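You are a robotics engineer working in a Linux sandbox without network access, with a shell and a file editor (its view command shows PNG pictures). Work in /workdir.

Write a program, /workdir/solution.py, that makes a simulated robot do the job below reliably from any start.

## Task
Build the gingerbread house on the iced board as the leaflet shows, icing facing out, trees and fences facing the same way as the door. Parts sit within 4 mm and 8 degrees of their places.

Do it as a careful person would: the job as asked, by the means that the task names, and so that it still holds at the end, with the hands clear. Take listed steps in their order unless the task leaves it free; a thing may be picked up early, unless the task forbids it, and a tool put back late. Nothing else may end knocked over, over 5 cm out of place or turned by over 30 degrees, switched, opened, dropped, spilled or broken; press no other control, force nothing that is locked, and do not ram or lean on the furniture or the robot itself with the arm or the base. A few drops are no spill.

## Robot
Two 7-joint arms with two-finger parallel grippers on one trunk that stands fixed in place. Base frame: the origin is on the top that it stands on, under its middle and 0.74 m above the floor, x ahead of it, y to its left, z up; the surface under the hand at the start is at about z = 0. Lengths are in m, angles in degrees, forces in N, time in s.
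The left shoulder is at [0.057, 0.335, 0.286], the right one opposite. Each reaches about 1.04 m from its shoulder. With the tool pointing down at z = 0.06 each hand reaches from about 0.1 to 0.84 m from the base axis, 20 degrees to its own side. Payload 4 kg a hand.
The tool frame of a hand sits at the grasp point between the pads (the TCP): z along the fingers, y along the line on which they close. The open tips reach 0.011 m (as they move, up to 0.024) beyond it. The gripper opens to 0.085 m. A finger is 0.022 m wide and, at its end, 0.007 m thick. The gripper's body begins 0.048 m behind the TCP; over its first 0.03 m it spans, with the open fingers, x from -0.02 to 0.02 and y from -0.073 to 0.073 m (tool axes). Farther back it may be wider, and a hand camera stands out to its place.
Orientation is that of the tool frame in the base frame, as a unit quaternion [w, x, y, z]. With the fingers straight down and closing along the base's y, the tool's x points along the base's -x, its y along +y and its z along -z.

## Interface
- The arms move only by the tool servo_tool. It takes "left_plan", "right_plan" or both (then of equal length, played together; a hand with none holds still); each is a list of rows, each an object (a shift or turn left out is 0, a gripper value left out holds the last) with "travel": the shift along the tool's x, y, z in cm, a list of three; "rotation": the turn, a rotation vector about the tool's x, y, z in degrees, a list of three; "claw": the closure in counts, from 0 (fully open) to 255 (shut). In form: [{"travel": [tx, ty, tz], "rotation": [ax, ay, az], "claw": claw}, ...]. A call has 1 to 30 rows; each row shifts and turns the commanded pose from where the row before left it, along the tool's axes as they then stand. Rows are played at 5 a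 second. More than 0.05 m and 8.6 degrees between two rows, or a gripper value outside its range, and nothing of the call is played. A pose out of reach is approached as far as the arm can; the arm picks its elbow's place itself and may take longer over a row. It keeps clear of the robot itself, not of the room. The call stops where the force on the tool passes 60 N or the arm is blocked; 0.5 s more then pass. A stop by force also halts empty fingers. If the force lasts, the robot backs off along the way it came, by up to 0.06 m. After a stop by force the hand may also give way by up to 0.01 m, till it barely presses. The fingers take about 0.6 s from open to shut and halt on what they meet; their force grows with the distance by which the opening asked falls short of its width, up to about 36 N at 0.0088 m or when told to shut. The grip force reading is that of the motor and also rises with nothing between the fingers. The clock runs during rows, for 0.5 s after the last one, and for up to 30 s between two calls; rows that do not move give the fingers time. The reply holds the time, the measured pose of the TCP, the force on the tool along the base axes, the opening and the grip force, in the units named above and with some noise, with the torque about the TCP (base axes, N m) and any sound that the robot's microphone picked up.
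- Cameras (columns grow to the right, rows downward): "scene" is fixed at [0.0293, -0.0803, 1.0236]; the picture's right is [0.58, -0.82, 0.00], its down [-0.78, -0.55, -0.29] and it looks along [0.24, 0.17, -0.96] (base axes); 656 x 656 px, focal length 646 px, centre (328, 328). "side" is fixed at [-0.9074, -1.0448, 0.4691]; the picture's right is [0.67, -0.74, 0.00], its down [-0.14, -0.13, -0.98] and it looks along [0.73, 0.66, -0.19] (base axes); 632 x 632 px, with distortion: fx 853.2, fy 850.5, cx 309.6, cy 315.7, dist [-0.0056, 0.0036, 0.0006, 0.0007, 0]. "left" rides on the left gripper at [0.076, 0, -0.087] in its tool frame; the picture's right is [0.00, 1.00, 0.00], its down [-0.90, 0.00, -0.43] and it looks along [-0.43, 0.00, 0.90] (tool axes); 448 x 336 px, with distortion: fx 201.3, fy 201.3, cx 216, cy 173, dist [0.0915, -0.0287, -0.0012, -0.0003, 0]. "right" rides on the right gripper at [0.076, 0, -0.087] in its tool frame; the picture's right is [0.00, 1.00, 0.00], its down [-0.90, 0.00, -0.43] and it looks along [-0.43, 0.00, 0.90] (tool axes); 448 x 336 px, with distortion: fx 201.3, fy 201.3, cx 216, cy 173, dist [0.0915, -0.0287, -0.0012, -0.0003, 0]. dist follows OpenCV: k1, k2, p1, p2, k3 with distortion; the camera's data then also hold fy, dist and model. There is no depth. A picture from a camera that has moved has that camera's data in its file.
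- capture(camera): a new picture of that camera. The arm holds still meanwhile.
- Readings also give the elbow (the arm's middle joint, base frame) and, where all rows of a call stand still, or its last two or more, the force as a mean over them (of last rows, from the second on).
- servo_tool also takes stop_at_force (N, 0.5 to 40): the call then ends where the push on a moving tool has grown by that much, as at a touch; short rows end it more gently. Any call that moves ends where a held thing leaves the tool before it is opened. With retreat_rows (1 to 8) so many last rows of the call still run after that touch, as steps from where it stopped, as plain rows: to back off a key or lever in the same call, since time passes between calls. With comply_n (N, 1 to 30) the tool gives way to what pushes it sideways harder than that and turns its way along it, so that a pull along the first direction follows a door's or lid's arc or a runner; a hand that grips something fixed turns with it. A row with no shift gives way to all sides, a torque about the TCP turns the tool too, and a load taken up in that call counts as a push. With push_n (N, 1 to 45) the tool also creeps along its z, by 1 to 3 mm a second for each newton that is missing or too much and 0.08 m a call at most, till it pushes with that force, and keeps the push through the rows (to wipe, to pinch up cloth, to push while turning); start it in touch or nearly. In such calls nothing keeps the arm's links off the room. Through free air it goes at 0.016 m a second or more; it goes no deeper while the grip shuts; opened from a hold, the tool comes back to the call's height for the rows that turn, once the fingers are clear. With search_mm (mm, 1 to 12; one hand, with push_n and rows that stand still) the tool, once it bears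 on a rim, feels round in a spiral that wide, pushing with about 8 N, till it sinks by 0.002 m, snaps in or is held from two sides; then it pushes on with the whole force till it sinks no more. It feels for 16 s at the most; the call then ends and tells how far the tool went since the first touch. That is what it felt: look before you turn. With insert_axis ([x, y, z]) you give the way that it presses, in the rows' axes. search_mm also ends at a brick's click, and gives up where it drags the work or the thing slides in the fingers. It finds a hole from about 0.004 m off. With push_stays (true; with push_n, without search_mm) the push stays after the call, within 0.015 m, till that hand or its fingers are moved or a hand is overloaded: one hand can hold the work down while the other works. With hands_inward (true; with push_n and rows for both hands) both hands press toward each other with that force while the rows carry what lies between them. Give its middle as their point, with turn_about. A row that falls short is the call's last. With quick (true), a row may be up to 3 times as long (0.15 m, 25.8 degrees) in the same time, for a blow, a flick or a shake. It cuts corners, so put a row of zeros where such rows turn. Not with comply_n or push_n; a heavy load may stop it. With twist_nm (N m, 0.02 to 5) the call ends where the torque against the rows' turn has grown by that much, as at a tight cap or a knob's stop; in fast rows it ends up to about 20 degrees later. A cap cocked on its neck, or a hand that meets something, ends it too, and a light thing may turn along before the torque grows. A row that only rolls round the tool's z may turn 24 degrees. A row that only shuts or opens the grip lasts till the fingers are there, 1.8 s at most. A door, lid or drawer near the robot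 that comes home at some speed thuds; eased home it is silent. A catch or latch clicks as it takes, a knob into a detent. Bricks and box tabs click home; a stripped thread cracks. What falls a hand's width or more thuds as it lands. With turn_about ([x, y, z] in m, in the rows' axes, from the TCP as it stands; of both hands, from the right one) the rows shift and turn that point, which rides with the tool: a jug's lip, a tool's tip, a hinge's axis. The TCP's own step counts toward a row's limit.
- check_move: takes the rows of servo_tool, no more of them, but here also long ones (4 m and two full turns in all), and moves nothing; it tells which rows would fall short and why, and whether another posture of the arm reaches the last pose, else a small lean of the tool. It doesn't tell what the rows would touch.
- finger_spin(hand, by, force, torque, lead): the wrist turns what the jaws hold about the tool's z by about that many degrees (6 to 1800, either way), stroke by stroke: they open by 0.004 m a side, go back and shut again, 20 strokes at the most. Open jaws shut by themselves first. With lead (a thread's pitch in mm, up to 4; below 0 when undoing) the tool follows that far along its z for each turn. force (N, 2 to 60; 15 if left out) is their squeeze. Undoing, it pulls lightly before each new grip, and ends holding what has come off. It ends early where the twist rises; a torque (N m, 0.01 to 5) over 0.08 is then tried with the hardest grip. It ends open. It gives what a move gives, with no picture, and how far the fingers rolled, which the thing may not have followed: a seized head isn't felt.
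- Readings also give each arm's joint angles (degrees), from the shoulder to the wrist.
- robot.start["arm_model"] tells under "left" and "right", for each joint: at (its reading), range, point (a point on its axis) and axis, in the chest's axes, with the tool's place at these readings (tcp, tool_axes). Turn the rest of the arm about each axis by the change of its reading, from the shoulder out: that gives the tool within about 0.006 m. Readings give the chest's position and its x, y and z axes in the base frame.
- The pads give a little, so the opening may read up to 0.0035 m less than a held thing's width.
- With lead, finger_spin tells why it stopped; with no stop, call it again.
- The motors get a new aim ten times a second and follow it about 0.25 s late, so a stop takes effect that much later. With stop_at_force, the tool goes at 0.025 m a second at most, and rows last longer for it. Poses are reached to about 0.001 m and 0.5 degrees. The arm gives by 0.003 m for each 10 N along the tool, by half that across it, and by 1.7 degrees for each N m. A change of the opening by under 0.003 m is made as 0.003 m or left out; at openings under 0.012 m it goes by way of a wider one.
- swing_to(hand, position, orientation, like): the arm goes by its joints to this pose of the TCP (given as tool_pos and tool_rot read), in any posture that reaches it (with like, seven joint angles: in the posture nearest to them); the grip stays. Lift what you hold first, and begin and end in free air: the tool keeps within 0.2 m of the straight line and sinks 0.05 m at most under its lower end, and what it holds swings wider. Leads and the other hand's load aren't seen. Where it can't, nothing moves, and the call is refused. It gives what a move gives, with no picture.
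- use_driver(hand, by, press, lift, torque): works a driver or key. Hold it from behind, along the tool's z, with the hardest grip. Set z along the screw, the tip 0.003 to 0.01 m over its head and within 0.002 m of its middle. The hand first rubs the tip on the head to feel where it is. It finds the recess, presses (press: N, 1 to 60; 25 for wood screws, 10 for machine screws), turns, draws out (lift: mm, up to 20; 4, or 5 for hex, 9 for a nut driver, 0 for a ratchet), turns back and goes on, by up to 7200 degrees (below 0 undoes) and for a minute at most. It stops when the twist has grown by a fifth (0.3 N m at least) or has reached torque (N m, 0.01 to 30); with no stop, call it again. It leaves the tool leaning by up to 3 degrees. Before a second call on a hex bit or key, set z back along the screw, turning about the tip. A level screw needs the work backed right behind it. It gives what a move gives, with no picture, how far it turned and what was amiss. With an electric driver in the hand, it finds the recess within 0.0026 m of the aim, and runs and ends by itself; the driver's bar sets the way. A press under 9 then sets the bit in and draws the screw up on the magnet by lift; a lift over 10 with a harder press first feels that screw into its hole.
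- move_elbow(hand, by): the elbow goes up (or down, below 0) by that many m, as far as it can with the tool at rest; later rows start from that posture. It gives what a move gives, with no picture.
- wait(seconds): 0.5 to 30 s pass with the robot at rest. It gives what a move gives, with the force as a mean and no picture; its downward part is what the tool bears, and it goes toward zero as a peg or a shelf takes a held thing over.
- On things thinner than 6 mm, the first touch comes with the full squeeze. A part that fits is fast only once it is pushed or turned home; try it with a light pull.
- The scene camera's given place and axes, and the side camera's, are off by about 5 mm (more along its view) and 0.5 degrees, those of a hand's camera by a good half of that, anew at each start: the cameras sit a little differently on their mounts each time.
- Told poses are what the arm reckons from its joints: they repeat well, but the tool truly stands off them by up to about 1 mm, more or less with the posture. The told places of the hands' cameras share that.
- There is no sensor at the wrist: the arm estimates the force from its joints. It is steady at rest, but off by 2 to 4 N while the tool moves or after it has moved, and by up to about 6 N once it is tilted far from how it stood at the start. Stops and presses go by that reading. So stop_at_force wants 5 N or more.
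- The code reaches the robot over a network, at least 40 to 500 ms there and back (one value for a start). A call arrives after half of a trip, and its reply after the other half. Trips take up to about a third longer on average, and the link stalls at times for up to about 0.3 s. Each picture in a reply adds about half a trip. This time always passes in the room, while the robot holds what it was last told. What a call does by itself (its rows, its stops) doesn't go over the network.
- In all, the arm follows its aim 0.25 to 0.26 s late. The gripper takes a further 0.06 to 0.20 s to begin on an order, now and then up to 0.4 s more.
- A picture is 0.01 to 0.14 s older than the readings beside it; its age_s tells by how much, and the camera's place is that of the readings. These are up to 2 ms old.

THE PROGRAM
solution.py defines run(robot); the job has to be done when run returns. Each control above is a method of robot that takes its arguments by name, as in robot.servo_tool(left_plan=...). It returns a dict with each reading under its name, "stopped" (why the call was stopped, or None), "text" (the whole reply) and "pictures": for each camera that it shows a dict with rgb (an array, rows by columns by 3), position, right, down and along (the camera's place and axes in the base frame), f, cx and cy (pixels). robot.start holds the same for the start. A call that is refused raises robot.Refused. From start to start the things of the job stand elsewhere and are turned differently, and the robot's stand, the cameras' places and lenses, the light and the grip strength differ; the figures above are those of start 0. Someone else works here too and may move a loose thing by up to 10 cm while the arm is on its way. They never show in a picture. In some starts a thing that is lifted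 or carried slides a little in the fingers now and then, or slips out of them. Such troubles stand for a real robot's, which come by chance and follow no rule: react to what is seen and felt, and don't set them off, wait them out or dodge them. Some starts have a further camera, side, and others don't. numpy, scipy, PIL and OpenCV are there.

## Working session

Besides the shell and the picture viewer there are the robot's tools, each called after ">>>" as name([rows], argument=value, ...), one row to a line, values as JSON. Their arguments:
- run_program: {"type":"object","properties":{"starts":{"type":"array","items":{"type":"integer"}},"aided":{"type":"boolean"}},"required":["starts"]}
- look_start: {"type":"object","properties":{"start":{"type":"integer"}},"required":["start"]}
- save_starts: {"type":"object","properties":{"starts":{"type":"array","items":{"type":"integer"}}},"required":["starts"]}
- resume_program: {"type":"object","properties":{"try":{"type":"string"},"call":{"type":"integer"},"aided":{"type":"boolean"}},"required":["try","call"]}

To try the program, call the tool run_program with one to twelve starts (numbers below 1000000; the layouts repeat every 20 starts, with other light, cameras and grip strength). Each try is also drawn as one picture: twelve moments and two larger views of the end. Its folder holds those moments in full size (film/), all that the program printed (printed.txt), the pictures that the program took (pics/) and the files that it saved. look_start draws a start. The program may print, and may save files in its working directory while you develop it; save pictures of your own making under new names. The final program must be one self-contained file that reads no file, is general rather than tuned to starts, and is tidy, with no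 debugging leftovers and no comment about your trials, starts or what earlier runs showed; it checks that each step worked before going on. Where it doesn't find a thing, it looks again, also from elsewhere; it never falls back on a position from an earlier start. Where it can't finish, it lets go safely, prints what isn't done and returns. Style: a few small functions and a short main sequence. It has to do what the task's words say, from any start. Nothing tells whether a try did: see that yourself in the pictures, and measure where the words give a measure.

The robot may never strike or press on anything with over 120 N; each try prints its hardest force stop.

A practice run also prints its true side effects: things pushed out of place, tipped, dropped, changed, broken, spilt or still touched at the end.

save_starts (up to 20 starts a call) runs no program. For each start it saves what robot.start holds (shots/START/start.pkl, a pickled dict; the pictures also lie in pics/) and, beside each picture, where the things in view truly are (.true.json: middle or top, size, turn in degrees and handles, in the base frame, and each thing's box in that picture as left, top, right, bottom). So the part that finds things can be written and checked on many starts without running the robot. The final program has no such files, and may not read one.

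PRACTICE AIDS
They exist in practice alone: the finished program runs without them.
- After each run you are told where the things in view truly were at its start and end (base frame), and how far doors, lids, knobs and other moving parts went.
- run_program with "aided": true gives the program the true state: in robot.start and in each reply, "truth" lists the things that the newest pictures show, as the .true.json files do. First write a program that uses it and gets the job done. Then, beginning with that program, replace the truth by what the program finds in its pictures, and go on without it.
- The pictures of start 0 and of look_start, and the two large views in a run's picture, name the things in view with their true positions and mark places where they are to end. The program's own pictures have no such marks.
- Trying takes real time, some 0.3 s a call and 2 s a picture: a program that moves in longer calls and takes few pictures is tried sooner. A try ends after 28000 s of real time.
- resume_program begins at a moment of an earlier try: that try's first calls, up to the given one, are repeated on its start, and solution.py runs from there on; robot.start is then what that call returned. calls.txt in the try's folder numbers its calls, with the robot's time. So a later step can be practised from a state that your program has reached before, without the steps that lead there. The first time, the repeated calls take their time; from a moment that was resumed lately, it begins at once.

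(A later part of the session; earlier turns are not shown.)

```bash
cd /workdir/dev; cat p3_arm.py
```

```text
# ---------------------------------------------------------------- arms

class Trouble(Exception):
    """A step did not go as it should."""


LENS = frame(np.column_stack([[0, 1, 0], unit([-0.902, 0, -0.431]), unit([-0.431, 0, 0.902])]), (0.076, 0, -0.087))
HAND_BALLS = np.array([(0.084, 0, -0.103, 0.03), (0.06, 0, -0.12, 0.025), (-0.04, 0, -0.11, 0.028), (0, 0, -0.12, 0.046),
                       (0.055, 0.025, -0.165, 0.032), (0.055, -0.025, -0.165, 0.032)])
OPEN = 0.085


def between(A, B, count):
    """Poses along the straight line from A to B."""
    spin = twist_of(inv(A) @ B)[3:]
    return np.array([frame(A[:3, :3] @ Rotation.from_rotvec(spin * t).as_matrix(), A[:3, 3] + t * (B - A)[:3, 3])
                     for t in np.arange(1, count + 1) / count])


def viewpoint(target, distance, heading, tilt, roll):
    """The tool pose whose camera looks at a point toward a heading, tilted from straight down."""
    sight = turn("z", heading) @ turn("y", -tilt) @ DOWN @ turn("z", 90 + roll) @ shift(z=-distance)
    return shift(*target) @ sight @ turn("x", -13) @ inv(LENS)


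class Kinematics:
    def __init__(self, model, chest):
        self.at, self.limits = np.array(model["at"]), np.array(model["range"])
        self.points, self.axes = np.array(model["point"]) + chest, unit(model["axis"])
        self.tool = frame(np.array(model["tool_axes"]).T, model["tcp"] + chest)
        self.repertoire = self.low_postures(300000)

    def low_postures(self, count):
        """Of so many postures drawn at random, the easy ones that have the camera low over the table, with its poses."""
        draw = np.random.default_rng(0)
        q = draw.uniform([-70, -20, 0, 15, 0, 0, -165], [105, 85, 0, 142, 0, 0, 165], (count, 7))
        q[:, [2, 4, 5]] = draw.normal(0, [25, 45, 40], (count, 3))
        q[:, 5] += 180 - q[:, 1] - q[:, 3]
        lenses = np.concatenate([self.chain(some)[2] for some in np.array_split(q, 30)]) @ LENS
        keep = (abs(lenses[:, 2, 3] - 0.2) < 0.12) & (self.slack(q).min(1) > 10)
        return q[keep], lenses[keep]

    def chain(self, q):
        """The joints' places and axes and the tool's pose, for rows of joint angles."""
        R, t, points, axes = np.tile(np.eye(3), (len(q), 1, 1)), np.zeros((len(q), 3)), [], []
        for point, axis, angle in zip(self.points, self.axes, np.radians(q - self.at).T[..., None, None]):
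            points.append(R @ point + t)
            axes.append(R @ axis)
            K = np.cross(axis, np.eye(3)).T
            R = R @ (np.eye(3) + np.sin(angle) * K + (1 - np.cos(angle)) * (K @ K))
            t = points[-1] - R @ point
        tool = np.tile(np.eye(4), (len(q), 1, 1))
        tool[:, :3, :3], tool[:, :3, 3] = R, t
        return np.stack(points, 1), np.stack(axes, 1), tool @ self.tool

    def solve(self, goals, q, rounds=25):
        """Joint angles near q that reach the goals, and which of them do."""
        q = np.array(q, float)
        for _ in range(rounds):
            points, axes, tool = self.chain(q)
            error = np.c_[(goals - tool)[:, :3, 3], 0.15 * np.cross(tool[:, :3, :3], goals[:, :3, :3], axis=1).sum(2)]
            J = np.concatenate([np.cross(axes, tool[:, None, :3, 3] - points), 0.3 * axes], 2)
            step = np.degrees(J @ np.linalg.solve(J.transpose(0, 2, 1) @ J + 1e-4 * np.eye(6), error[..., None]))[..., 0]
            q += step / (abs(step).max(1, keepdims=True) / 20).clip(1)
            q[:, 1::2] = q[:, 1::2].clip(*self.limits[1::2].T)
        return q, (norm(error, axis=1) < 0.5 * MM) & ((tool * goals)[:, :3, :3].sum((1, 2)) > 2)

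    def slack(self, q):
        return np.minimum(q - self.limits[:, 0], self.limits[:, 1] - q)

    def strain(self, q):
        """How awkward postures are: near the joints' ends, twisted, or with a low elbow."""
        slack = self.slack(q)
        cost = (((35 - slack).clip(0) / 25) ** 2).sum(1) + 0.3 * ((q[:, [2, 4]] / 90) ** 2).sum(1)
        cost += ((0.55 - self.chain(q)[0][:, 3, 2]).clip(0) / 0.1) ** 2 + ((15 - q[:, 5]).clip(0) / 20) ** 2
        return np.where((slack > [8, 8, 8, 3, 8, 4, 10]).all(1), cost, np.inf)

    def postures(self, goals):
        """For each goal the least awkward joint angles and their strain (infinite if out of reach)."""
        swivels = np.array([0, 25, -25, 55, -55, 90, -90])
        goals = np.repeat(goals, len(swivels), 0)
        swivel = np.resize(swivels, len(goals))
        wrist = goals[:, :3, 3] - 0.31 * goals[:, :3, 2] - self.points[1]
        q = np.tile([0.0, 25, 0, 100, 0, 60, 0], (len(goals), 1))
        q[:, 0] = np.degrees(np.arctan2(wrist[:, 1], wrist[:, 0])) * self.axes[0, 2] + 0.75 * swivel
        q[:, 2] = swivel
        _, axes, tool = self.chain(q)
        q[:, 6] = np.degrees(np.arctan2((np.cross(tool[:, :3, 0], goals[:, :3, 0]) * axes[:, 6]).sum(1),
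                                        (tool[:, :3, 0] * goals[:, :3, 0]).sum(1)))
        q, reached = self.solve(goals, q)
        q = (q + 180) % 360 - 180
        strain = np.where(reached, self.strain(q), np.inf).reshape(-1, len(swivels))
        best = strain.argmin(1)
        return q[best + len(swivels) * np.arange(len(best))], strain.min(1)

    def balls(self, q):
        """Balls (x, y, z, radius) that enclose the upper arm, forearm and wrist."""
        points = self.chain(q)[0]
        parts = [np.insert(points[:, a] + t * (points[:, b] - points[:, a]), 3, radius, 1)
                 for a, b, radius, n in ((1, 3, 0.06, 9), (3, 5, 0.052, 8), (5, 6, 0.048, 6))
                 for t in np.linspace(0, 1, n)]
        return np.stack(parts, 1)


def hand_balls(tools, gap):
    """Balls that enclose the whole hand, for each tool pose."""
    fingers = [(0, s * (gap / 2 + y), z, r) for s in (-1, 1) for y, z, r in ((0.004, 0.005, 0.02), (0.015, -0.045, 0.035))]
    balls = np.r_[HAND_BALLS, fingers]
    return np.array([np.c_[carry(T, balls[:, :3]), balls[:, 3]] for T in tools])


def load_balls(tools, load):
    """Small balls on a load (a body in the tool frame, or None), for each tool pose."""
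    points = [carry(T @ load.pose, load.shape.skin[::5]) for T in tools] if load else [np.zeros((0, 3))]
    return np.insert(np.concatenate(points), 3, 0.002, 1)


def ball_gap(first, second):
    first, second = first.reshape(-1, 1, 4), second.reshape(1, -1, 4)
    return (norm(first[..., :3] - second[..., :3], axis=2) - first[..., 3] - second[..., 3]).min()


class Room:
    """Where everything is known to stand, and the grasps at which a hand met something (bumps).

    Travelling hands keep out of unseen, as loose things may be anywhere in it.
    """

    def __init__(self):
        self.post, self.loose, self.built, self.bumps = Body(POST, np.eye(4)), [], [], []
        self.fixed, self.board, self.unseen, self.clutter = [self.post], None, None, None

    @property
    def icing(self):
        """The height under which a piece on the board can't be told from its slot."""
        return self.board.pose[2, 3] + 2 * MM

    def pieces(self, but=None):
        return [piece for piece in self.loose + self.built if piece is not but]

    def bodies(self, but=None):
        return [body for body in self.fixed + [self.board] if body] + self.pieces(but)

    @contextmanager
    def without(self, piece):
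        lists = self.loose, self.built
        self.loose, self.built = [[p for p in pieces if p is not piece] for pieces in lists]
        yield
        self.loose, self.built = lists

    def move_board(self, pose):
        for piece in self.built:
            piece.pose = pose @ inv(self.board.pose) @ piece.pose
        self.board.pose = pose

    def off_clutter(self, balls):
        """Each ball's distance from the things that are seen but not known."""
        return self.clutter.query(balls[:, :3], distance_upper_bound=0.12)[0] - balls[:, 3] - 0.005

    def clearance(self, balls, travelling=False):
        """The least distance between these balls and anything in the room."""
        if travelling or self.clutter is None:
            return distance_from(self.bodies() + [self.unseen] * bool(self.unseen), balls)
        return min(distance_from(self.bodies(), balls), self.off_clutter(balls).min())


def distance_from(bodies, balls, table=True):
    """The least distance, up to 0.05 m, between balls and these bodies or the table."""
    least = min(0.05, (balls[:, 2] - balls[:, 3]).min() if table else 1)
    for body in bodies:
        local = carry(inv(body.pose), balls[:, :3])
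        near = norm(np.maximum(body.shape.low - local, local - body.shape.high).clip(0), axis=1) - balls[:, 3] < least
        if near.any():
            least = min(least, (body.shape.distance(local[near]) - balls[near, 3]).min())
    return least


class Arm:
    def __init__(self, robot, side, room):
        self.robot, self.side, self.room = robot, side, room
        self.kin = Kinematics(robot.start["arm_model"][side], np.array(robot.start["chest position"]))
        self.column = np.array([(*self.kin.points[0, :2], z, 0.055 + 0.015 * (z > 0.27)) for z in np.arange(0, 0.72, 0.05)])
        self.stand = self.column[:6]
        self.camera, self.other, self.load, self.source = Camera(spread(3, 0.4)), None, None, None
        self.note(robot.start)
        self.aim, self.claw = self.tool, 0

    def note(self, reply):
        w, x, y, z = reply[self.side + "_tool_rot"]
        self.tool = frame(Rotation.from_quat([x, y, z, w]).as_matrix(), reply[self.side + "_tool_pos"])
        self.q, self.gap = np.array(reply[self.side + "_joint angles"]), reply[self.side + "_finger_gap"]
        self.grip = reply[self.side + "_finger_force"]
        self.reply = reply  # DEV
        heard(self)  # DEV
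        return reply["stopped"]

    @contextmanager
    def supposing(self, gap):
        actual, self.gap = self.gap, gap
        yield
        self.gap = actual

    def hand(self):
        return Body(gripper(round(self.gap / MM)), self.tool)

    def bulk(self):
        """Balls that enclose this arm, its stand and its hand as they are now."""
        return np.r_[self.stand, self.balls([self.tool], self.q[None], self.gap)[0]]

    def outline(self, tools, q, gap):
        """Balls on the arm and the gripper at these poses, with a margin that grows away from the finger tips."""
        skin = gripper(round(gap / MM)).skin
        margins = 0.05 * (reach_of_tips(gap) - skin[:, 2])
        balls = self.balls(tools, q, gap)[:, :-4].reshape(-1, 4)
        return np.concatenate([balls + [0, 0, 0, 0.004]] + [np.c_[carry(T, skin), margins] for T in tools])

    def off_itself(self, tools, q):
        """The least distance of the hand from its own stand and upper arm at these poses."""
        pairs = zip(hand_balls(tools, self.gap), self.kin.balls(q))
        return min(ball_gap(hand, np.r_[self.stand, links[:7]]) for hand, links in pairs) - 0.005

    def balls(self, tools, q, gap):
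        """Balls that enclose the arm and its hand at these poses."""
        return np.concatenate([self.kin.balls(q), hand_balls(tools, gap)], 1)

    def off_other(self, tools, q, parked=False):
        """The least distance at these poses from the other arm, as it is now or when it is parked."""
        return ball_gap(self.balls(tools, q, self.gap), self.other.column if parked else self.other.bulk())

    def clearance(self, tools, q, travelling=False, load=None):
        """The least distance of the arm and its load from the room at these poses."""
        least = min(self.room.clearance(self.outline(tools, q, self.gap), travelling), self.off_itself(tools, q))
        return min(least, self.room.clearance(load_balls(tools, load))) if load else least

    def glide(self, *goals, step=0.04, **options):
        """Move straight through these poses; tells why the move was stopped, if it was."""
        rows, last = [], self.aim
        for goal in goals:
            distance, angle = apart(last, goal)
            for pose in between(last, goal, int(max(distance / step, angle / 8)) + 1):
                d, last = twist_of(inv(last) @ pose), pose
                rows.append({"travel": (d[:3] * 100).tolist(), "rotation": np.degrees(d[3:]).tolist()})
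        for i in range(0, len(rows), 30):
            stopped = self.note(self.robot.servo_tool(**{self.side + "_plan": rows[i:i + 30]}, **options))
            if stopped:
                self.aim = self.tool
                return stopped
        self.aim = goals[-1]
        return None

    def move(self, *goals, **options):
        stopped = self.glide(*goals, **options)
        if stopped:
            raise Trouble(f"the {self.side} arm was stopped: {stopped}")

    def settle(self, goal):
        """Bring the load's foot closely to where this tool pose has it, making up for what the arm falls short."""
        self.move(shift(*(self.aim - self.tool)[:3, 3] / 2) @ goal)
        for _ in range(3):
            short = ((goal - self.tool) @ self.load.pose)[:3, 3]
            if norm(short) > 0.3 * MM:
                self.move(shift(*0.8 * short) @ self.aim)

    def fingers(self, gap):
        claw = min(round(255 * (1 - gap / OPEN)), 255)
        if claw != self.claw:
            self.claw = claw
            self.note(self.robot.servo_tool(**{self.side + "_plan": [{"claw": claw}]}))

    def pinch(self, width):
        """Close lightly on a brittle thing.

        The fingers often stop short, so they close anew till the grip will do. About a millimetre under the width
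        the grip leaps, so they go that far only as a last resort.
        """
        self.fingers(width)
        goes = [(2 / 3, enough) for enough in np.linspace(2.4, 1.2, 10)] + [(mm, 0.8) for mm in (1, 1, 1, 1, 4 / 3, 5 / 3, 2)]
        for k, (under, enough) in enumerate(goes):
            if self.grip > 1.5 and self.gap > width + 0.55 * MM:
                break
            self.fingers(width + (5 + k % 3) * MM)
            self.fingers(width - under * MM)
            say("    pinch", under * MM, self.gap, self.grip)  # DEV
            if self.grip > enough:
                break

    def holding(self):
        """Whether the fingers press on something; a low reading is taken anew, as a light grip is near the noise."""
        for _ in range(4):
            if self.grip > 0.6:
                return True
            self.note(self.robot.wait(seconds=0.5))
        return False

    def swing(self, tools, way):
        """Go by the joints to the last of these poses, in shorter swings if the whole one is refused."""
        x, y, z, w = Rotation.from_matrix(tools[-1][:3, :3]).as_quat()
        try:
            stopped = self.note(self.robot.swing_to(hand=self.side, position=tools[-1][:3, 3].tolist(),
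                                                    orientation=[w, x, y, z], like=way[-1].tolist()))
        except self.robot.Refused:
            say("REFUSED", len(way), self.q, way[-1].round())  # DEV
            if len(way) < 2:
                raise
            half = len(way) // 2
            self.swing(tools[:half], way[:half])
            return self.swing(tools[half:], way[half:])
        self.aim = self.tool if stopped else tools[-1]
        if stopped:
            raise Trouble(f"the {self.side} arm was stopped: {stopped}")

    def look(self):
        data = self.robot.capture(camera=self.side)["pictures"][self.side]
        shot = Shot(data, self.camera, [self.hand(), self.other.hand()], np.r_[self.bulk()[:15], self.other.bulk()[:-4]])
        keep(shot, self.side)  # DEV
        return shot

    def imagine(self, tool, hands, balls=np.zeros((0, 4))):
        """What a picture from a tool pose would cover, with the grippers and these balls standing as given."""
        shot = Shot(self.robot.start["pictures"][self.side], self.camera, hands, balls)
        shot.told = tool @ LENS
        return shot

    def follow(self, q, poses):
        """The joint angles at these poses when they are reached one by one from q, or None."""
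        way = [q]
        for pose in poses:
            q, reached = self.kin.solve(pose[None], way[-1][None], 10)
            if not reached[0] or self.kin.slack(q).min() < 2:
                return None
            way.append(q[0])
        return np.array(way[1:])

    def lifted(self, pose, q, height, load):
        """A clear pose at this height over a pose, if need be drawn toward the middle, and its joint angles; or None."""
        inward = unit([0.3 - pose[0, 3], 0.4 * self.stand[0, 1] - pose[1, 3], 0])
        for aside in (0, 0.04, 0.08):
            line = between(pose, shift(*(max(0, height - pose[2, 3]) * UP + aside * inward)) @ pose, 4)
            way = self.follow(q, line)
            if way is not None and self.clearance(line[-1:], way[-1:], True, load) > 0.01:
                balls = np.r_[self.outline(line, way, self.gap), load_balls(line, load)]
                if distance_from(self.room.bodies(), balls) > (0.002 if aside else -0.004):
                    return line[-1], way[-1]
        return None

    def between_stops(self, first, last):
        """Tool poses and joint angles on the way by the joints from one stop to the next."""
        way = np.linspace(first[1], last[1], 3 + int(abs(last[1] - first[1]).max() / 7))
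        tools = self.kin.chain(way)[2]
        tools[[0, -1]] = first[0], last[0]
        return tools, way

    def is_clear(self, stops, load, alone):
        """Whether the way by these stops has room enough, or about as much as its ends have."""
        tools, way = map(np.concatenate, zip(*map(self.between_stops, stops, stops[1:])))
        ends = tools[[0, -1]], way[[0, -1]]
        if self.off_other(tools, way, alone) < np.clip(self.off_other(*ends, alone) - 0.004, 0.002, 0.015):
            return False
        return self.clearance(tools, way, True, load) > np.clip(self.clearance(*ends, True, load) - 0.005, 0.008, 0.02)

    def route(self, start, q_start, goal, q_goal, load=None, alone=False):
        """The stops (pose, joint angles) of a clear way between two poses: as low as may be, or else with the arm drawn in."""
        ends = []
        for height in (0, 0.17, 0.2, 0.23, 0.27, 0.32):
            first = self.lifted(start, q_start, height, load)
            last = first and self.lifted(goal, q_goal, height, load)
            if last:
                ends.append((first, last))
                if self.is_clear(ends[-1], load, alone):
                    return ends[-1]
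        for (first, last), share, fold in product(ends[::-2], (0.5, 0.75, 0.25, 1, 0), ((0, 104), (20, 85), (-14, 120))):
            q = first[1] + share * (last[1] - first[1])
            q[1:6] = fold[0], 0, fold[1], 0, 180 - sum(fold)
            stops = first, (self.kin.chain(q[None])[2][0], q), last
            if self.is_clear(stops, load, alone):
                return stops
        return None

    def travel(self, goal, q):
        """Take the hand and its load to a pose; tells whether there was a way."""
        stops = self.route(self.aim, self.q, goal, q, self.load)
        if stops is None:
            return False
        if apart(self.aim, stops[0][0])[0] > 0.003:
            self.move(stops[0][0], step=0.025)
        try:
            for tools, way in map(self.between_stops, stops, stops[1:]):
                legs = 1 + int(norm(np.diff(tools[:, :3, 3], axis=0), axis=1).sum() / 0.45)
                for leg in np.array_split(np.arange(1, len(way)), min(legs, len(way) - 1)):
                    self.swing(tools[leg], way[leg])
        except self.robot.Refused:
            return False
        if apart(self.aim, goal)[0] > 0.001:
            self.move(goal, step=0.025)
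        return apart(self.tool, goal)[0] < 0.005

    def go_to_any(self, goals, costs=0.0, margin=0.015):
        """Go to the handiest of these poses that is clear; tells whether there was one."""
        goals = np.array(goals)
        postures, strain = self.kin.postures(goals)
        total = strain + costs + abs(postures - self.q).max(1) / 150
        for i in np.argsort(total)[:np.isfinite(total).sum()][:150]:
            pose, q = goals[[i]], postures[[i]]
            if self.off_other(pose, q) > 0.02 and self.clearance(pose, q) > margin and self.travel(pose[0], q[0]):
                return True
        return False

    def view(self, target, distance, heading, tilt, asides=(0, 25, -25, 60, -60, 120, -120, 180), steep=(1, 0.4)):
        """A picture of a point, from as near to this direction as the room allows, or None."""
        options = np.array(list(product((0, 0.05), asides, steep, (0, 90, 180, 270))))
        goals = [viewpoint(target, distance + far, heading + aside, tilt * s, roll) for far, aside, s, roll in options]
        costs = 20 * options[:, 0] + (abs(options[:, 1]) / 60 + 1 - options[:, 2]) * tilt / 20
        return self.look() if self.go_to_any(goals, costs) else None

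    def park(self):
        """Go out to the side, clear of the work and of the other arm."""
        side = np.sign(self.kin.points[0, 1])
        goals = [shift(0.2, 0.6 * side, 0.26) @ turn("z", a) @ DOWN for a in range(0, 360, 45)]
        return apart(self.tool, goals[0])[0] < 0.02 or self.go_to_any(goals)

    def clear_the_way(self):
        """Have the other arm park, if need be after this one; tells whether it has."""
        return self.other.park() or (self.park() and self.other.park())
```

```bash
cd /workdir/dev; cat p4_site.py p5_plan.py
```

```text
# ---------------------------------------------------------------- finding things

KIT = {GABLE: 2, SLAB: 2, WALL: 2, FENCE: 2, TREE: 2, CHIMNEY: 1, LOLLIPOP: 1}


def play_in_hand(load):
    """How far a load may be from where it is thought to be: it slides and pivots between the pads, but hardly else."""
    across = abs(load.pose[1, :3]) > 0.9
    if load.shape is LOLLIPOP:
        return spread(np.where(across, 0.6, 1.5), 2)
    return spread(np.where(across, 0.6, 3), np.where(across, 6, 0.1 if load.shape.flat else 0.5))


def fit_resting(shots, part, guess, bodies):
    """Fit a piece that keeps its height and its tilt."""
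    axes = abs(guess[:3, :3].T)
    sigma = spread(axes @ [4, 4, 0.4], axes @ [0.2, 0.2, 5])
    return fit(shots, part, guess, sigma, bodies, floor=part.flat * 0.021)


def overlap(first, second):
    points = carry(inv(first.pose) @ second.pose, second.shape.filling(3 * MM))
    return first.shape.distance(points).min() < MM


class Site:
    """The robot's arms and cameras, and the room as far as they have seen it."""

    def __init__(self, robot):
        self.robot, self.room, self.camera = robot, Room(), Camera(spread(8, 0.6))
        self.arms = [Arm(robot, side, self.room) for side in ("left", "right")]
        self.arms[0].other, self.arms[1].other = self.arms[::-1]
        self.surveyed = self.up_to_date = False

    def overview(self):
        data = self.robot.capture(camera="scene")["pictures"]["scene"]
        shot = Shot(data, self.camera, [], np.concatenate([arm.bulk() for arm in self.arms]) * [1, 1, 1, 1.15])
        keep(shot, "scene")  # DEV
        return shot

    def find_board(self, shots, sigma):
        """The board's pose. Each picture judges the guesses by itself, as the cameras may not yet agree."""
        guesses = Overlay(shots).search(BOARD, shift(z=0.018), 4) + [body.pose for body in [self.room.board] if body]
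        found, built = Match(), self.room.built
        for guess in guesses:
            views = [fit([shot], BOARD, guess, sigma, built) for shot in shots]
            found = max(found, Match(guess, sum(v.met for v in views), sum(v.due for v in views)), key=lambda m: m.evidence)
        if found.met:
            found.pose = fit(shots, BOARD, found.pose, sigma, built, reaches=(9, 6, 4, 3, 2, 2)).pose
        return found

    def get_bearings(self, offset):
        """Draw the hands back, and find the board and the leaflet behind it well enough to move about."""
        scene = [self.overview()]
        for arm in self.arms:
            if offset:
                arm.go_to_any([shift(0.3 + offset, 0.55 * arm.stand[0, 1] + offset, 0.29) @ DOWN])
            else:
                arm.move(frame(arm.tool[:3, :3], (min(arm.tool[0, 3], 0.36), arm.tool[1, 3], 0.29)))
        hands = [arm.look() for arm in self.arms]
        for arm in self.arms:
            arm.park()
        scene.append(self.overview())
        for shots in (scene, hands):
            found = self.find_board(shots, spread(9, [0.5, 0.5, 5]))
            say("board", found)  # DEV
            if found.share > 0.7:
                break
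        else:
            raise Trouble("the board is not to be seen")
        board = self.room.board = Body(BOARD, found.pose)
        far_edge = carry(board.pose, BOARD.skin)[:, 0].max()
        behind = (TABLE[..., 0] > far_edge + 0.04) & (abs(TABLE[..., 1] - board.middle[1]) < 0.35)
        guesses = Overlay(shots, [board]).search(LEAFLET, np.eye(4), 5, 0, np.arange(-16, 17, 2), behind)
        found = best_fit(shots, LEAFLET, guesses, spread([9, 9, 2], [0.5, 0.5, 5]), [board])
        say("leaflet", found)  # DEV
        if found.share < 0.3:
            raise Trouble("the leaflet is not to be seen")
        self.room.fixed[1:] = Body(LEAFLET, found.pose), Body(WINDOW_WALL, found.pose)
        self.room.unseen = Body(UNSEEN, found.pose)
        return shots

    def tour(self, offset):
        """Pictures of the board from close by, and of the table on both sides of it."""
        near, wide = [], []
        for arm, side in zip(self.arms, (1, -1)):
            arm.clear_the_way()
            near += [arm.view(self.room.board.pose[:3, 3], 0.24, -side * heading, tilt)
                     for heading, tilt in ((90, 32), (45, 10), (-15, 32))]
            wide += [arm.view((x + offset, side * (y + offset), 0), 0.33, 0, 12)
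                     for x, y in ((0.17, 0.12), (0.38, 0.22), (0.38, 0.45), (0.17, 0.45))]
        self.arms[1].park()
        return [shot for shot in near if shot], [shot for shot in wide if shot]

    def first_survey(self, offset):
        """Find the board, true the cameras up against it, and find the pieces."""
        first, room = self.get_bearings(offset), self.room
        near, wide = self.tour(offset)
        found = self.find_board(near, spread([9, 9, 1], [0.1, 0.1, 5]))
        say("board", found, len(near), len(wide))  # DEV
        if found.share < 0.7:
            raise Trouble("the board is not to be seen")
        if first[0].camera is self.camera:
            correction = found.pose @ inv(room.board.pose)
            self.camera.mount = inv(first[0].told) @ correction @ first[0].told
            for body in room.fixed[1:] + [room.unseen]:
                body.pose = correction @ body.pose
        shots = first + near + wide
        room.board.pose = calibrate(shots, found.pose)
        balance_white(shots, room.board.pose)
        say("board", show(room.board.pose), [show(c.mount) for c in (self.camera, self.arms[0].camera, self.arms[1].camera)])  # DEV
        self.take_stock(shots[1:])
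        self.surveyed = True

    def survey(self, offset):
        """Look everywhere again, as things are not where they were."""
        room = self.room
        room.clutter = None
        near, wide = self.tour(offset)
        shots = [self.overview()] + near + wide
        found = self.find_board(shots, spread([9, 9, 0.3], [0.05, 0.05, 5]))
        say("board", found)  # DEV
        if found.share < 0.5:
            raise Trouble("the board is not to be seen")
        room.move_board(found.pose)
        self.take_stock(shots)

    def take_stock(self, shots):
        """Find the pieces that are still loose, and whatever else stands on the table."""
        room = self.room
        overlay, former, room.loose = Overlay(shots, room.fixed[:2] + room.built), room.loose, []
        for part, count in KIT.items():
            count -= sum(piece.shape is part for piece in room.built)
            guesses = overlay.search(part, part.rest, count + 5, part.flat * 0.02) if count else []
            guesses += [piece.pose for piece in former if piece.shape is part]
            fits = [fit_resting(shots, part, T, room.pieces()) for T in guesses]
            for found in sorted(fits, key=lambda found: -found.share):
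                piece = Body(part, found.pose, found.share)
                if count and found.share > 0.45 and not any(overlap(piece, other) for other in room.pieces()):
                    room.loose.append(piece)
                    count -= 1
                    say("  found", part.name, found, error(self, piece))  # DEV
            if count: say("  MISSING", part.name, [round(f.share, 2) for f in fits])  # DEV
        room.clutter = cKDTree(Overlay(shots, room.fixed[:2] + [room.board] + room.pieces()).clutter())

    def refit(self, piece, shot, trust):
        """Make sure that a loose piece is still in its place, and correct its pose by this picture as far as trusted."""
        found = fit_resting([shot], piece.shape, piece.pose, self.room.pieces(piece))
        distance, angle = apart(piece.pose @ shift(*piece.shape.middle), found.pose @ shift(*piece.shape.middle))
        say("  refit", piece.shape.name, show(inv(piece.pose) @ found.pose), "%d/%d" % (found.met, found.due), error(self, Body(piece.shape, found.pose)))  # DEV
        if found.share < 0.52 * piece.share or distance > 9 * MM or angle > 12:
            raise Trouble(f"the {piece.shape.name} is not where it was")
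        piece.pose = piece.pose @ motion(twist_of(inv(piece.pose) @ found.pose) * trust)

    def close_view(self, target, *direction):
        for arm in sorted(self.arms, key=lambda arm: norm(arm.stand[0, :2] - target[:2])):
            shot = arm.clear_the_way() and arm.view(target, *direction)
            if shot:
                return shot
        raise Trouble("no hand can get a close look")

    def shows_door(self, piece):
        """Look at the faces of a flat piece, and turn its pose so that the icing is toward -y; tells whether it has a door."""
        for way in np.sign(piece.pose[0, 1]) * np.array([1, -1]):
            heading = np.degrees(np.arctan2(way * piece.pose[1, 1], way * piece.pose[0, 1]))
            shot = self.close_view(piece.middle, 0.24, heading, 42, (15, -15, 40, -40), (1, 0.7))
            self.refit(piece, shot, [0.5, 0, 0, 0, 0, 0])
            front, icing, red = face_colours(shot, piece, self.room.pieces(piece))
            say("  face", front, "icing %.2f red %.2f" % (icing, red))  # DEV
            if icing > 0.1:
                piece.pose = piece.pose @ turn("z", 0 if front else 180)
                return red > 0.5
        raise Trouble(f"the icing of the {piece.shape.name} is not to be seen")

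    def true_up(self, shots, bodies):
        """True pictures up against the board, whose place is taken as the first of them has it."""
        room = self.room
        level, free = spread([4, 4, 0.2], [0.03, 0.03, 2]), spread(2, 0.25)
        board = fit(shots, BOARD, room.board.pose, level, bodies, slack=spread(1, 0.2)).pose
        board = fit(shots[:1], BOARD, board, level / 2, bodies, (4, 2, 1.5)).pose
        views = [fit([shot], BOARD, board, free, bodies, slack=np.zeros(6)) for shot in shots]
        say("  board", show(inv(room.board.pose) @ board), [("%d/%d" % (v.met, v.due), show(inv(board) @ v.pose)) for v in views])  # DEV
        if sum(view.met - 0.4 * view.due for view in views) < 0:
            raise Trouble("the board is not where it was")
        room.move_board(board)
        for shot, view in zip(shots, views):
            shot.nudge = inv(shot.pose) @ board @ inv(view.pose) @ shot.pose
        return shots

    def regard(self, worker, piece, sigma):
        """The pose of a piece on or over the board, measured against the board."""
        room, part, guess = self.room, piece.shape, piece.pose
        shots = self.true_up([worker.look(), worker.other.look()], room.pieces() + [piece])
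        found = fit(shots, part, guess, sigma, room.pieces(), floor=room.icing)
        if found.met < 0.7 * found.due - 3:
            slid = [guess @ shift(*part.middle) @ shift(x, 0, z) @ turn("y", a) @ shift(*-part.middle)
                    for x in (0, -0.007, 0.007) for z in (0, -0.007, 0.006, 0.012) for a in (0, -14, 14)]
            other = best_fit(shots, part, slid, sigma, room.pieces(), floor=room.icing)
            say("  slid?", "%d/%d" % (found.met, found.due), "%d/%d" % (other.met, other.due), show(inv(guess) @ other.pose))  # DEV
            if other.share > 0.65 and other.evidence > found.evidence + 12:
                found = other
        note_fit(shots, part, guess, found.pose, room)  # DEV
        say("  regard", part.name, show(inv(guess) @ found.pose), "%d/%d" % (found.met, found.due), error(self, Body(part, found.pose)))  # DEV
        if found.met < 0.4 * found.due - 6:
            raise Trouble(f"the {part.name} is not to be seen where it should be")
        return found.pose

    def look_over(self):
        """Measure the built pieces anew from three sides; tells which of them are not to be seen."""
        room, unseen = self.room, []
        house, heading = carry(room.board.pose, (0, 0, 0.03)), np.degrees(np.arctan2(*room.board.pose[1::-1, 0]))
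        shots = [self.close_view(house + 0.03 * np.cos(np.radians(a)) * -room.board.pose[:3, 0], 0.25, heading + a, 35)
                 for a in (0, 90, 180)]
        self.true_up(shots, room.pieces())
        for piece in room.built:
            leans = [piece.pose @ turn("x", a) for a in ((0, -4, 4) if piece.shape.flat else (0,))]
            found = best_fit(shots, piece.shape, leans, spread(1.5, [3, 1, 1]), room.pieces(piece), floor=room.icing)
            note_fit(shots, piece.shape, piece.pose, found.pose, room)  # DEV
            say("  over", piece.shape.name, show(inv(piece.pose) @ found.pose), "%d/%d" % (found.met, found.due), error(self, Body(piece.shape, found.pose)))  # DEV
            if found.evidence > 10 and piece.shape is not WALL:
                piece.pose = found.pose
            elif found.met < 0.35 * found.due - 6:
                unseen.append(piece)
        return unseen


# ---------------------------------------------------------------- the leaflet, and how to carry out a step of it

@dataclass(eq=False)
class Way:
    """A piece's poses from its seat: down to just over it, and then into the mouth of its slot."""
    approach: list
    dip: list


@dataclass(eq=False)
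class Step:
    """A piece's seat on the board, the ways that lead there, and the turns that leave it alike."""
    name: str
    part: Part
    seat: np.ndarray
    ways: list
    turns: tuple = (0,)
    door: bool = False
    aside: bool = False


def up(mm, heading=0):
    return shift(z=mm * MM) @ turn("z", heading)


def corner_first(half_length, tilt):
    """Ways that dip one corner into the slot and slide it to the end, so that the other corner must fit."""
    def pose(side, along, height, share):
        corner = side * half_length * MM
        return shift(corner + side * along * MM, 0, height * MM) @ turn("y", side * tilt * share) @ shift(-corner)

    return [Way([pose(s, -2.2, 38, 1), pose(s, -2.2, 17, 1)],
                [pose(s, -2.2, 14, 1), pose(s, -2.2, 9.3, 1), pose(s, 1.2, 9.3, 1), pose(s, 1.8, 6.5, 0), up(6)])
            for s in (1, -1)]


def leaflet_steps():
    def slot(x, y, heading=0):
        return shift(x * MM, y * MM, -12 * MM) @ turn("z", heading)

    def roof(side):
        return slot(0, 35, 90 - 90 * side) @ shift(52 * MM, 0, 61 * MM) @ turn("y", 40) @ shift(x=-34.2 * MM) @ turn("z", 90)

    between_gables = [Way([up(85, a), up(40, a), up(40), up(18)], [up(14), up(8)]) for a in (25, -25)]
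    sides = (("left", -1), ("right", 1))
    return [Step("door gable", GABLE, slot(0, -10), corner_first(45, 3.5), door=True),
            Step("window gable", GABLE, slot(0, 80, 180), corner_first(45, 3.5)),
            *[Step(f"{name} wall", WALL, slot(41.5 * s, 35, 90 * s), between_gables) for name, s in sides],
            *[Step(f"{name} roof slab", SLAB, roof(s), [Way([up(30), up(12)], [up(4), up(2)])], (0, 180)) for name, s in sides],
            Step("chimney", CHIMNEY, slot(0, 35) @ up(103), [Way([up(35), up(10)], [up(5), up(3)])], (0, 180)),
            *[Step(f"{name} tree", TREE, slot(66 * s, -52), corner_first(9, 13)) for name, s in sides],
            Step("lollipop", LOLLIPOP, slot(26, -52), [Way([up(40), up(18)], [up(14), up(8)])], tuple(range(0, 360, 15))),
            *[Step(f"{name} fence", FENCE, slot(52 * s, -94), corner_first(30, 5)) for name, s in sides]]


@dataclass(eq=False)
class Plan:
    """held: the piece in the tool frame; seat and way as in a step; above: the shift by which the piece is lifted;
    q_pick, q_seat and q_entry: joint angles over the piece, at its seat and over its seat."""
    cost: float
    arm: Arm
    held: np.ndarray
    width: float
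    seat: np.ndarray
    way: Way
    q_pick: np.ndarray
    q_seat: np.ndarray
    q_entry: np.ndarray = None
    above: np.ndarray = None


def tilt_of(T):
    """The angle between a pose's z and the vertical."""
    return np.degrees(np.arccos(abs(T[..., 2, 2]).clip(max=1)))


def grasps(piece, holds, bumps):
    """The tool poses that take these holds of a piece, each with the width there and how awkward it is."""
    for grip in holds:
        reach = reach_of_tips(grip.width)
        tips = [(a, b * grip.width / 2, reach) for a in (-0.011, 0.011) for b in (-1, 1)]
        for flip, lean in product((0, 180), grip.leans):
            G = grip.pose @ turn("y", lean) @ turn("z", flip) @ shift(z=0.011 - reach)
            G = piece.pose @ shift(z=max(0, grip.floor - carry(G, tips)[:, 2].min())) @ G
            G = shift(z=max(0, 1.5 * MM - carry(G, tips)[:, 2].min())) @ G
            failed = sum(norm((G - bump)[:3, 3]) < 0.015 and abs(G[:3, 1] @ bump[:3, 1]) > 0.9 for bump in bumps)
            if G[2, 2] < -0.45:
                yield G, grip.width, grip.cost + (tilt_of(G) / 28) ** 2 + 4 * failed


def opening(width, to_take):
    """How far the fingers open to take a piece, or to let it go."""
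    return min(width + (0.016 if to_take else 0.006), 0.08)


def tightness(arm, poses, q, gap, piece):
    """The cost of how near the arm comes to other things at these poses: infinite if it would touch them."""
    room, balls = arm.room, arm.outline(poses, q, gap)
    free = min(distance_from(room.fixed + room.pieces(piece), balls, False), arm.off_itself(poses, q),
               arm.off_other(poses, q, True) - 0.01)
    if min(free, distance_from([room.board], balls)) < 0.4 * MM:
        return np.inf
    return 3 * ramp(free, 0.015, 0) + min(6.0, ramp(room.off_clutter(balls), 0.01, 0).sum() / 40)


def lift_for(room, piece, grasp, width):
    """The shift that lifts a piece free: straight up or, from under something, back along the fingers; or None."""
    skin = carry(piece.pose, piece.shape.skin)
    lowest = carry(grasp, gripper(round(opening(width, True) / MM)).skin)[:, 2].min()
    height = max(skin[:, 2].max() + 0.018 - lowest, 0.035)
    for way in [UP] if piece.shape.flat else [UP, grasp[:3, 2] / grasp[2, 2]]:
        if distance_from(room.fixed, np.insert(skin[::5] + height * way, 3, 0.004, 1)) > 0:
            return shift(*height * way)
    return None


def work_out(plan, piece):
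    """Complete a plan by the moves at both ends, and add to its cost; tells whether they can be made."""
    arm, room = plan.arm, plan.arm.room
    grasp = piece.pose @ inv(plan.held)
    plan.above = lift_for(room, piece, grasp, plan.width)
    if plan.above is None:
        return False
    pick = np.array([grasp, *between(grasp, plan.above @ grasp, 2)])
    place = room.board.pose @ plan.seat @ np.array([np.eye(4), plan.way.dip[1], *plan.way.approach[::-1]]) @ inv(plan.held)
    q_pick, q_place = arm.follow(plan.q_pick, pick), arm.follow(plan.q_seat, place)
    if q_pick is None or q_place is None:
        return False
    plan.q_pick, plan.q_entry = q_pick[-1], q_place[-1]
    plan.cost += tightness(arm, place, q_place, opening(plan.width, False), piece)
    if plan.cost < np.inf:
        plan.cost += tightness(arm, pick, q_pick, opening(plan.width, True), piece)
    return plan.cost < np.inf


def can_carry(plan, piece):
    arm, room = plan.arm, plan.arm.room
    start = plan.above @ piece.pose @ inv(plan.held)
    entry = room.board.pose @ plan.seat @ plan.way.approach[0] @ inv(plan.held)
    with room.without(piece), arm.supposing(plan.width):
        return arm.route(start, plan.q_pick, entry, plan.q_entry, Body(piece.shape, plan.held), alone=True) is not None


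def plans(arms, step, piece):
    """The ways to bring a piece to its seat with one grasp, best first. A wall's iced side is left to the other hand."""
    board, rough, done = arms[0].room.board.pose, [], []
    holds = piece.shape.holds + piece.shape.makeshifts * step.aside
    tools, widths, awkward = map(np.array, zip(*grasps(piece, holds, arms[0].room.bumps)))
    held = inv(tools) @ piece.pose
    for arm in arms:
        q_pick, pick_cost = arm.kin.postures(tools)
        options = [(i, step.seat @ turn("z", a)) for i in np.flatnonzero(np.isfinite(pick_cost)) for a in step.turns]
        options = [(i, seat) for i, seat in options if (seat @ inv(held[i]))[2, 2] < -0.25]
        if options:
            seated = np.array([board @ seat @ inv(held[i]) for i, seat in options])
            for (i, seat), tilt, q, cost in zip(options, tilt_of(seated), *arm.kin.postures(seated)):
                cost += pick_cost[i] + awkward[i] + (tilt / 45) ** 2 + abs(q - q_pick[i]).max() / 150
                cost += 1.5 * (piece.shape is WALL and (board @ seat)[1, 1] * arm.stand[0, 1] < 0)
                rough += [Plan(cost, arm, held[i], widths[i], seat, way, q_pick[i], q) for way in step.ways]
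    rough = sorted((plan for plan in rough if plan.cost < 20), key=lambda plan: plan.cost)
    while rough or done:
        best = min(done, key=lambda plan: plan.cost, default=None)
        if rough and (best is None or rough[0].cost < best.cost):
            plan = rough.pop(0)
            if work_out(plan, piece):
                done.append(plan)
        else:
            done.remove(best)
            if can_carry(best, piece):
                yield best


def facing(arm, target, across):
    """Postures from which an arm's camera sees a point, those first that are near and look along a direction."""
    q, lenses = arm.kin.repertoire
    sight = target - lenses[:, :3, 3]
    x, y, z = np.einsum("nij,ni->jn", lenses[:, :3, :3], sight)
    distance = norm(sight, axis=1)
    keep = np.flatnonzero((abs(x) < 0.65 * z) & (abs(y + 0.2 * z) < 0.32 * z) & (abs(distance - 0.27) < 0.11))
    keep = keep[np.argsort(distance[keep] / (0.3 + abs(unit(sight[keep]) @ across)) + 0.01 * arm.kin.strain(q[keep]))]
    return lenses[keep] @ inv(LENS), q[keep]


def lookouts(plan, load):
    """Poses and joint angles from which the other hand sees the load's place when poised and its height when seated.

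    Those come first that leave the least doubt.
    """
    worker, watcher, room, part = plan.arm, plan.arm.other, plan.arm.room, load.shape
    poses = [room.board.pose @ plan.seat @ T for T in (plan.way.approach[0], plan.way.approach[-1], np.eye(4))]
    tools = np.array(poses) @ inv(load.pose)
    bulk = worker.balls(tools, worker.kin.solve(tools, [plan.q_entry] * 3)[0], plan.width)
    keep_off = np.concatenate([*bulk, worker.stand, load_balls(tools, load)])
    hands = [Body(gripper(round(plan.width / MM)), tool) for tool in tools]
    known = [prior_for(part, play_in_hand(load)) + insight(worker.imagine(tools[i], [hands[i]]), part, poses[i], room)
             for i in (1, 2)]

    def doubt(tool):
        shots = [watcher.imagine(tool, [hands[i], Body(gripper(85), tool)], bulk[i, 9:-4]) for i in (1, 2)]
        total = [before + insight(shot, part, T, room) for before, shot, T in zip(known, shots, poses[1:])]
        first, last = np.sqrt(np.diagonal(inv(total), axis1=1, axis2=2))
        return norm(first * [1, 1, 1, 0.03, 0.03, 0]) + norm(last * [0, 0, 1, 0, 0.015, 0])

    def is_free(tool, q):
        balls = watcher.balls([tool], q[None], OPEN)[0, 1:]
        return ball_gap(balls, keep_off) > 0.012 and room.clearance(balls) > 0.015 and watcher.off_itself([tool], q[None]) > 0.015

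    free = (found for found in zip(*facing(watcher, carry(poses[1], part.middle), tools[1][:3, 1])) if is_free(*found))
    return sorted(islice(free, 60), key=lambda found: doubt(found[0]))


def detours(arms, step, piece):
    """Steps that lay a piece down in a free place from where one grasp brings it to its seat, with their costs."""
    room, part = arms[0].room, piece.shape
    spots = [np.array([[x, y, 0.02, 0.03]]) for x in np.arange(0.14, 0.5, 0.05) for y in np.arange(-0.35, 0.36, 0.05)]
    with room.without(piece):
        spots = [s[0, :3] for s in spots if min(distance_from(room.bodies(), s, False), room.off_clutter(s)[0]) > 0.04]
    rise = [inv(part.rest) @ up(mm) @ part.rest for mm in (40, 10, 5)]
    for spot in sorted(spots, key=lambda spot: norm(spot - piece.middle))[:24:2]:
        for heading in range(0, 360, 60):
            pose = shift(*spot[:2]) @ turn("z", heading) @ shift(*-carry(part.rest, part.middle) * [1, 1, 0]) @ part.rest
            aside = Step(f"{step.name} laid aside", part, inv(room.board.pose) @ pose, [Way(rise[:1], rise[1:])], aside=True)
            first = next(plans(arms, aside, piece), None)
            with room.without(piece):
                second = first and next(plans(arms, step, Body(part, pose)), None)
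            if second:
                yield first.cost + second.cost, aside
```

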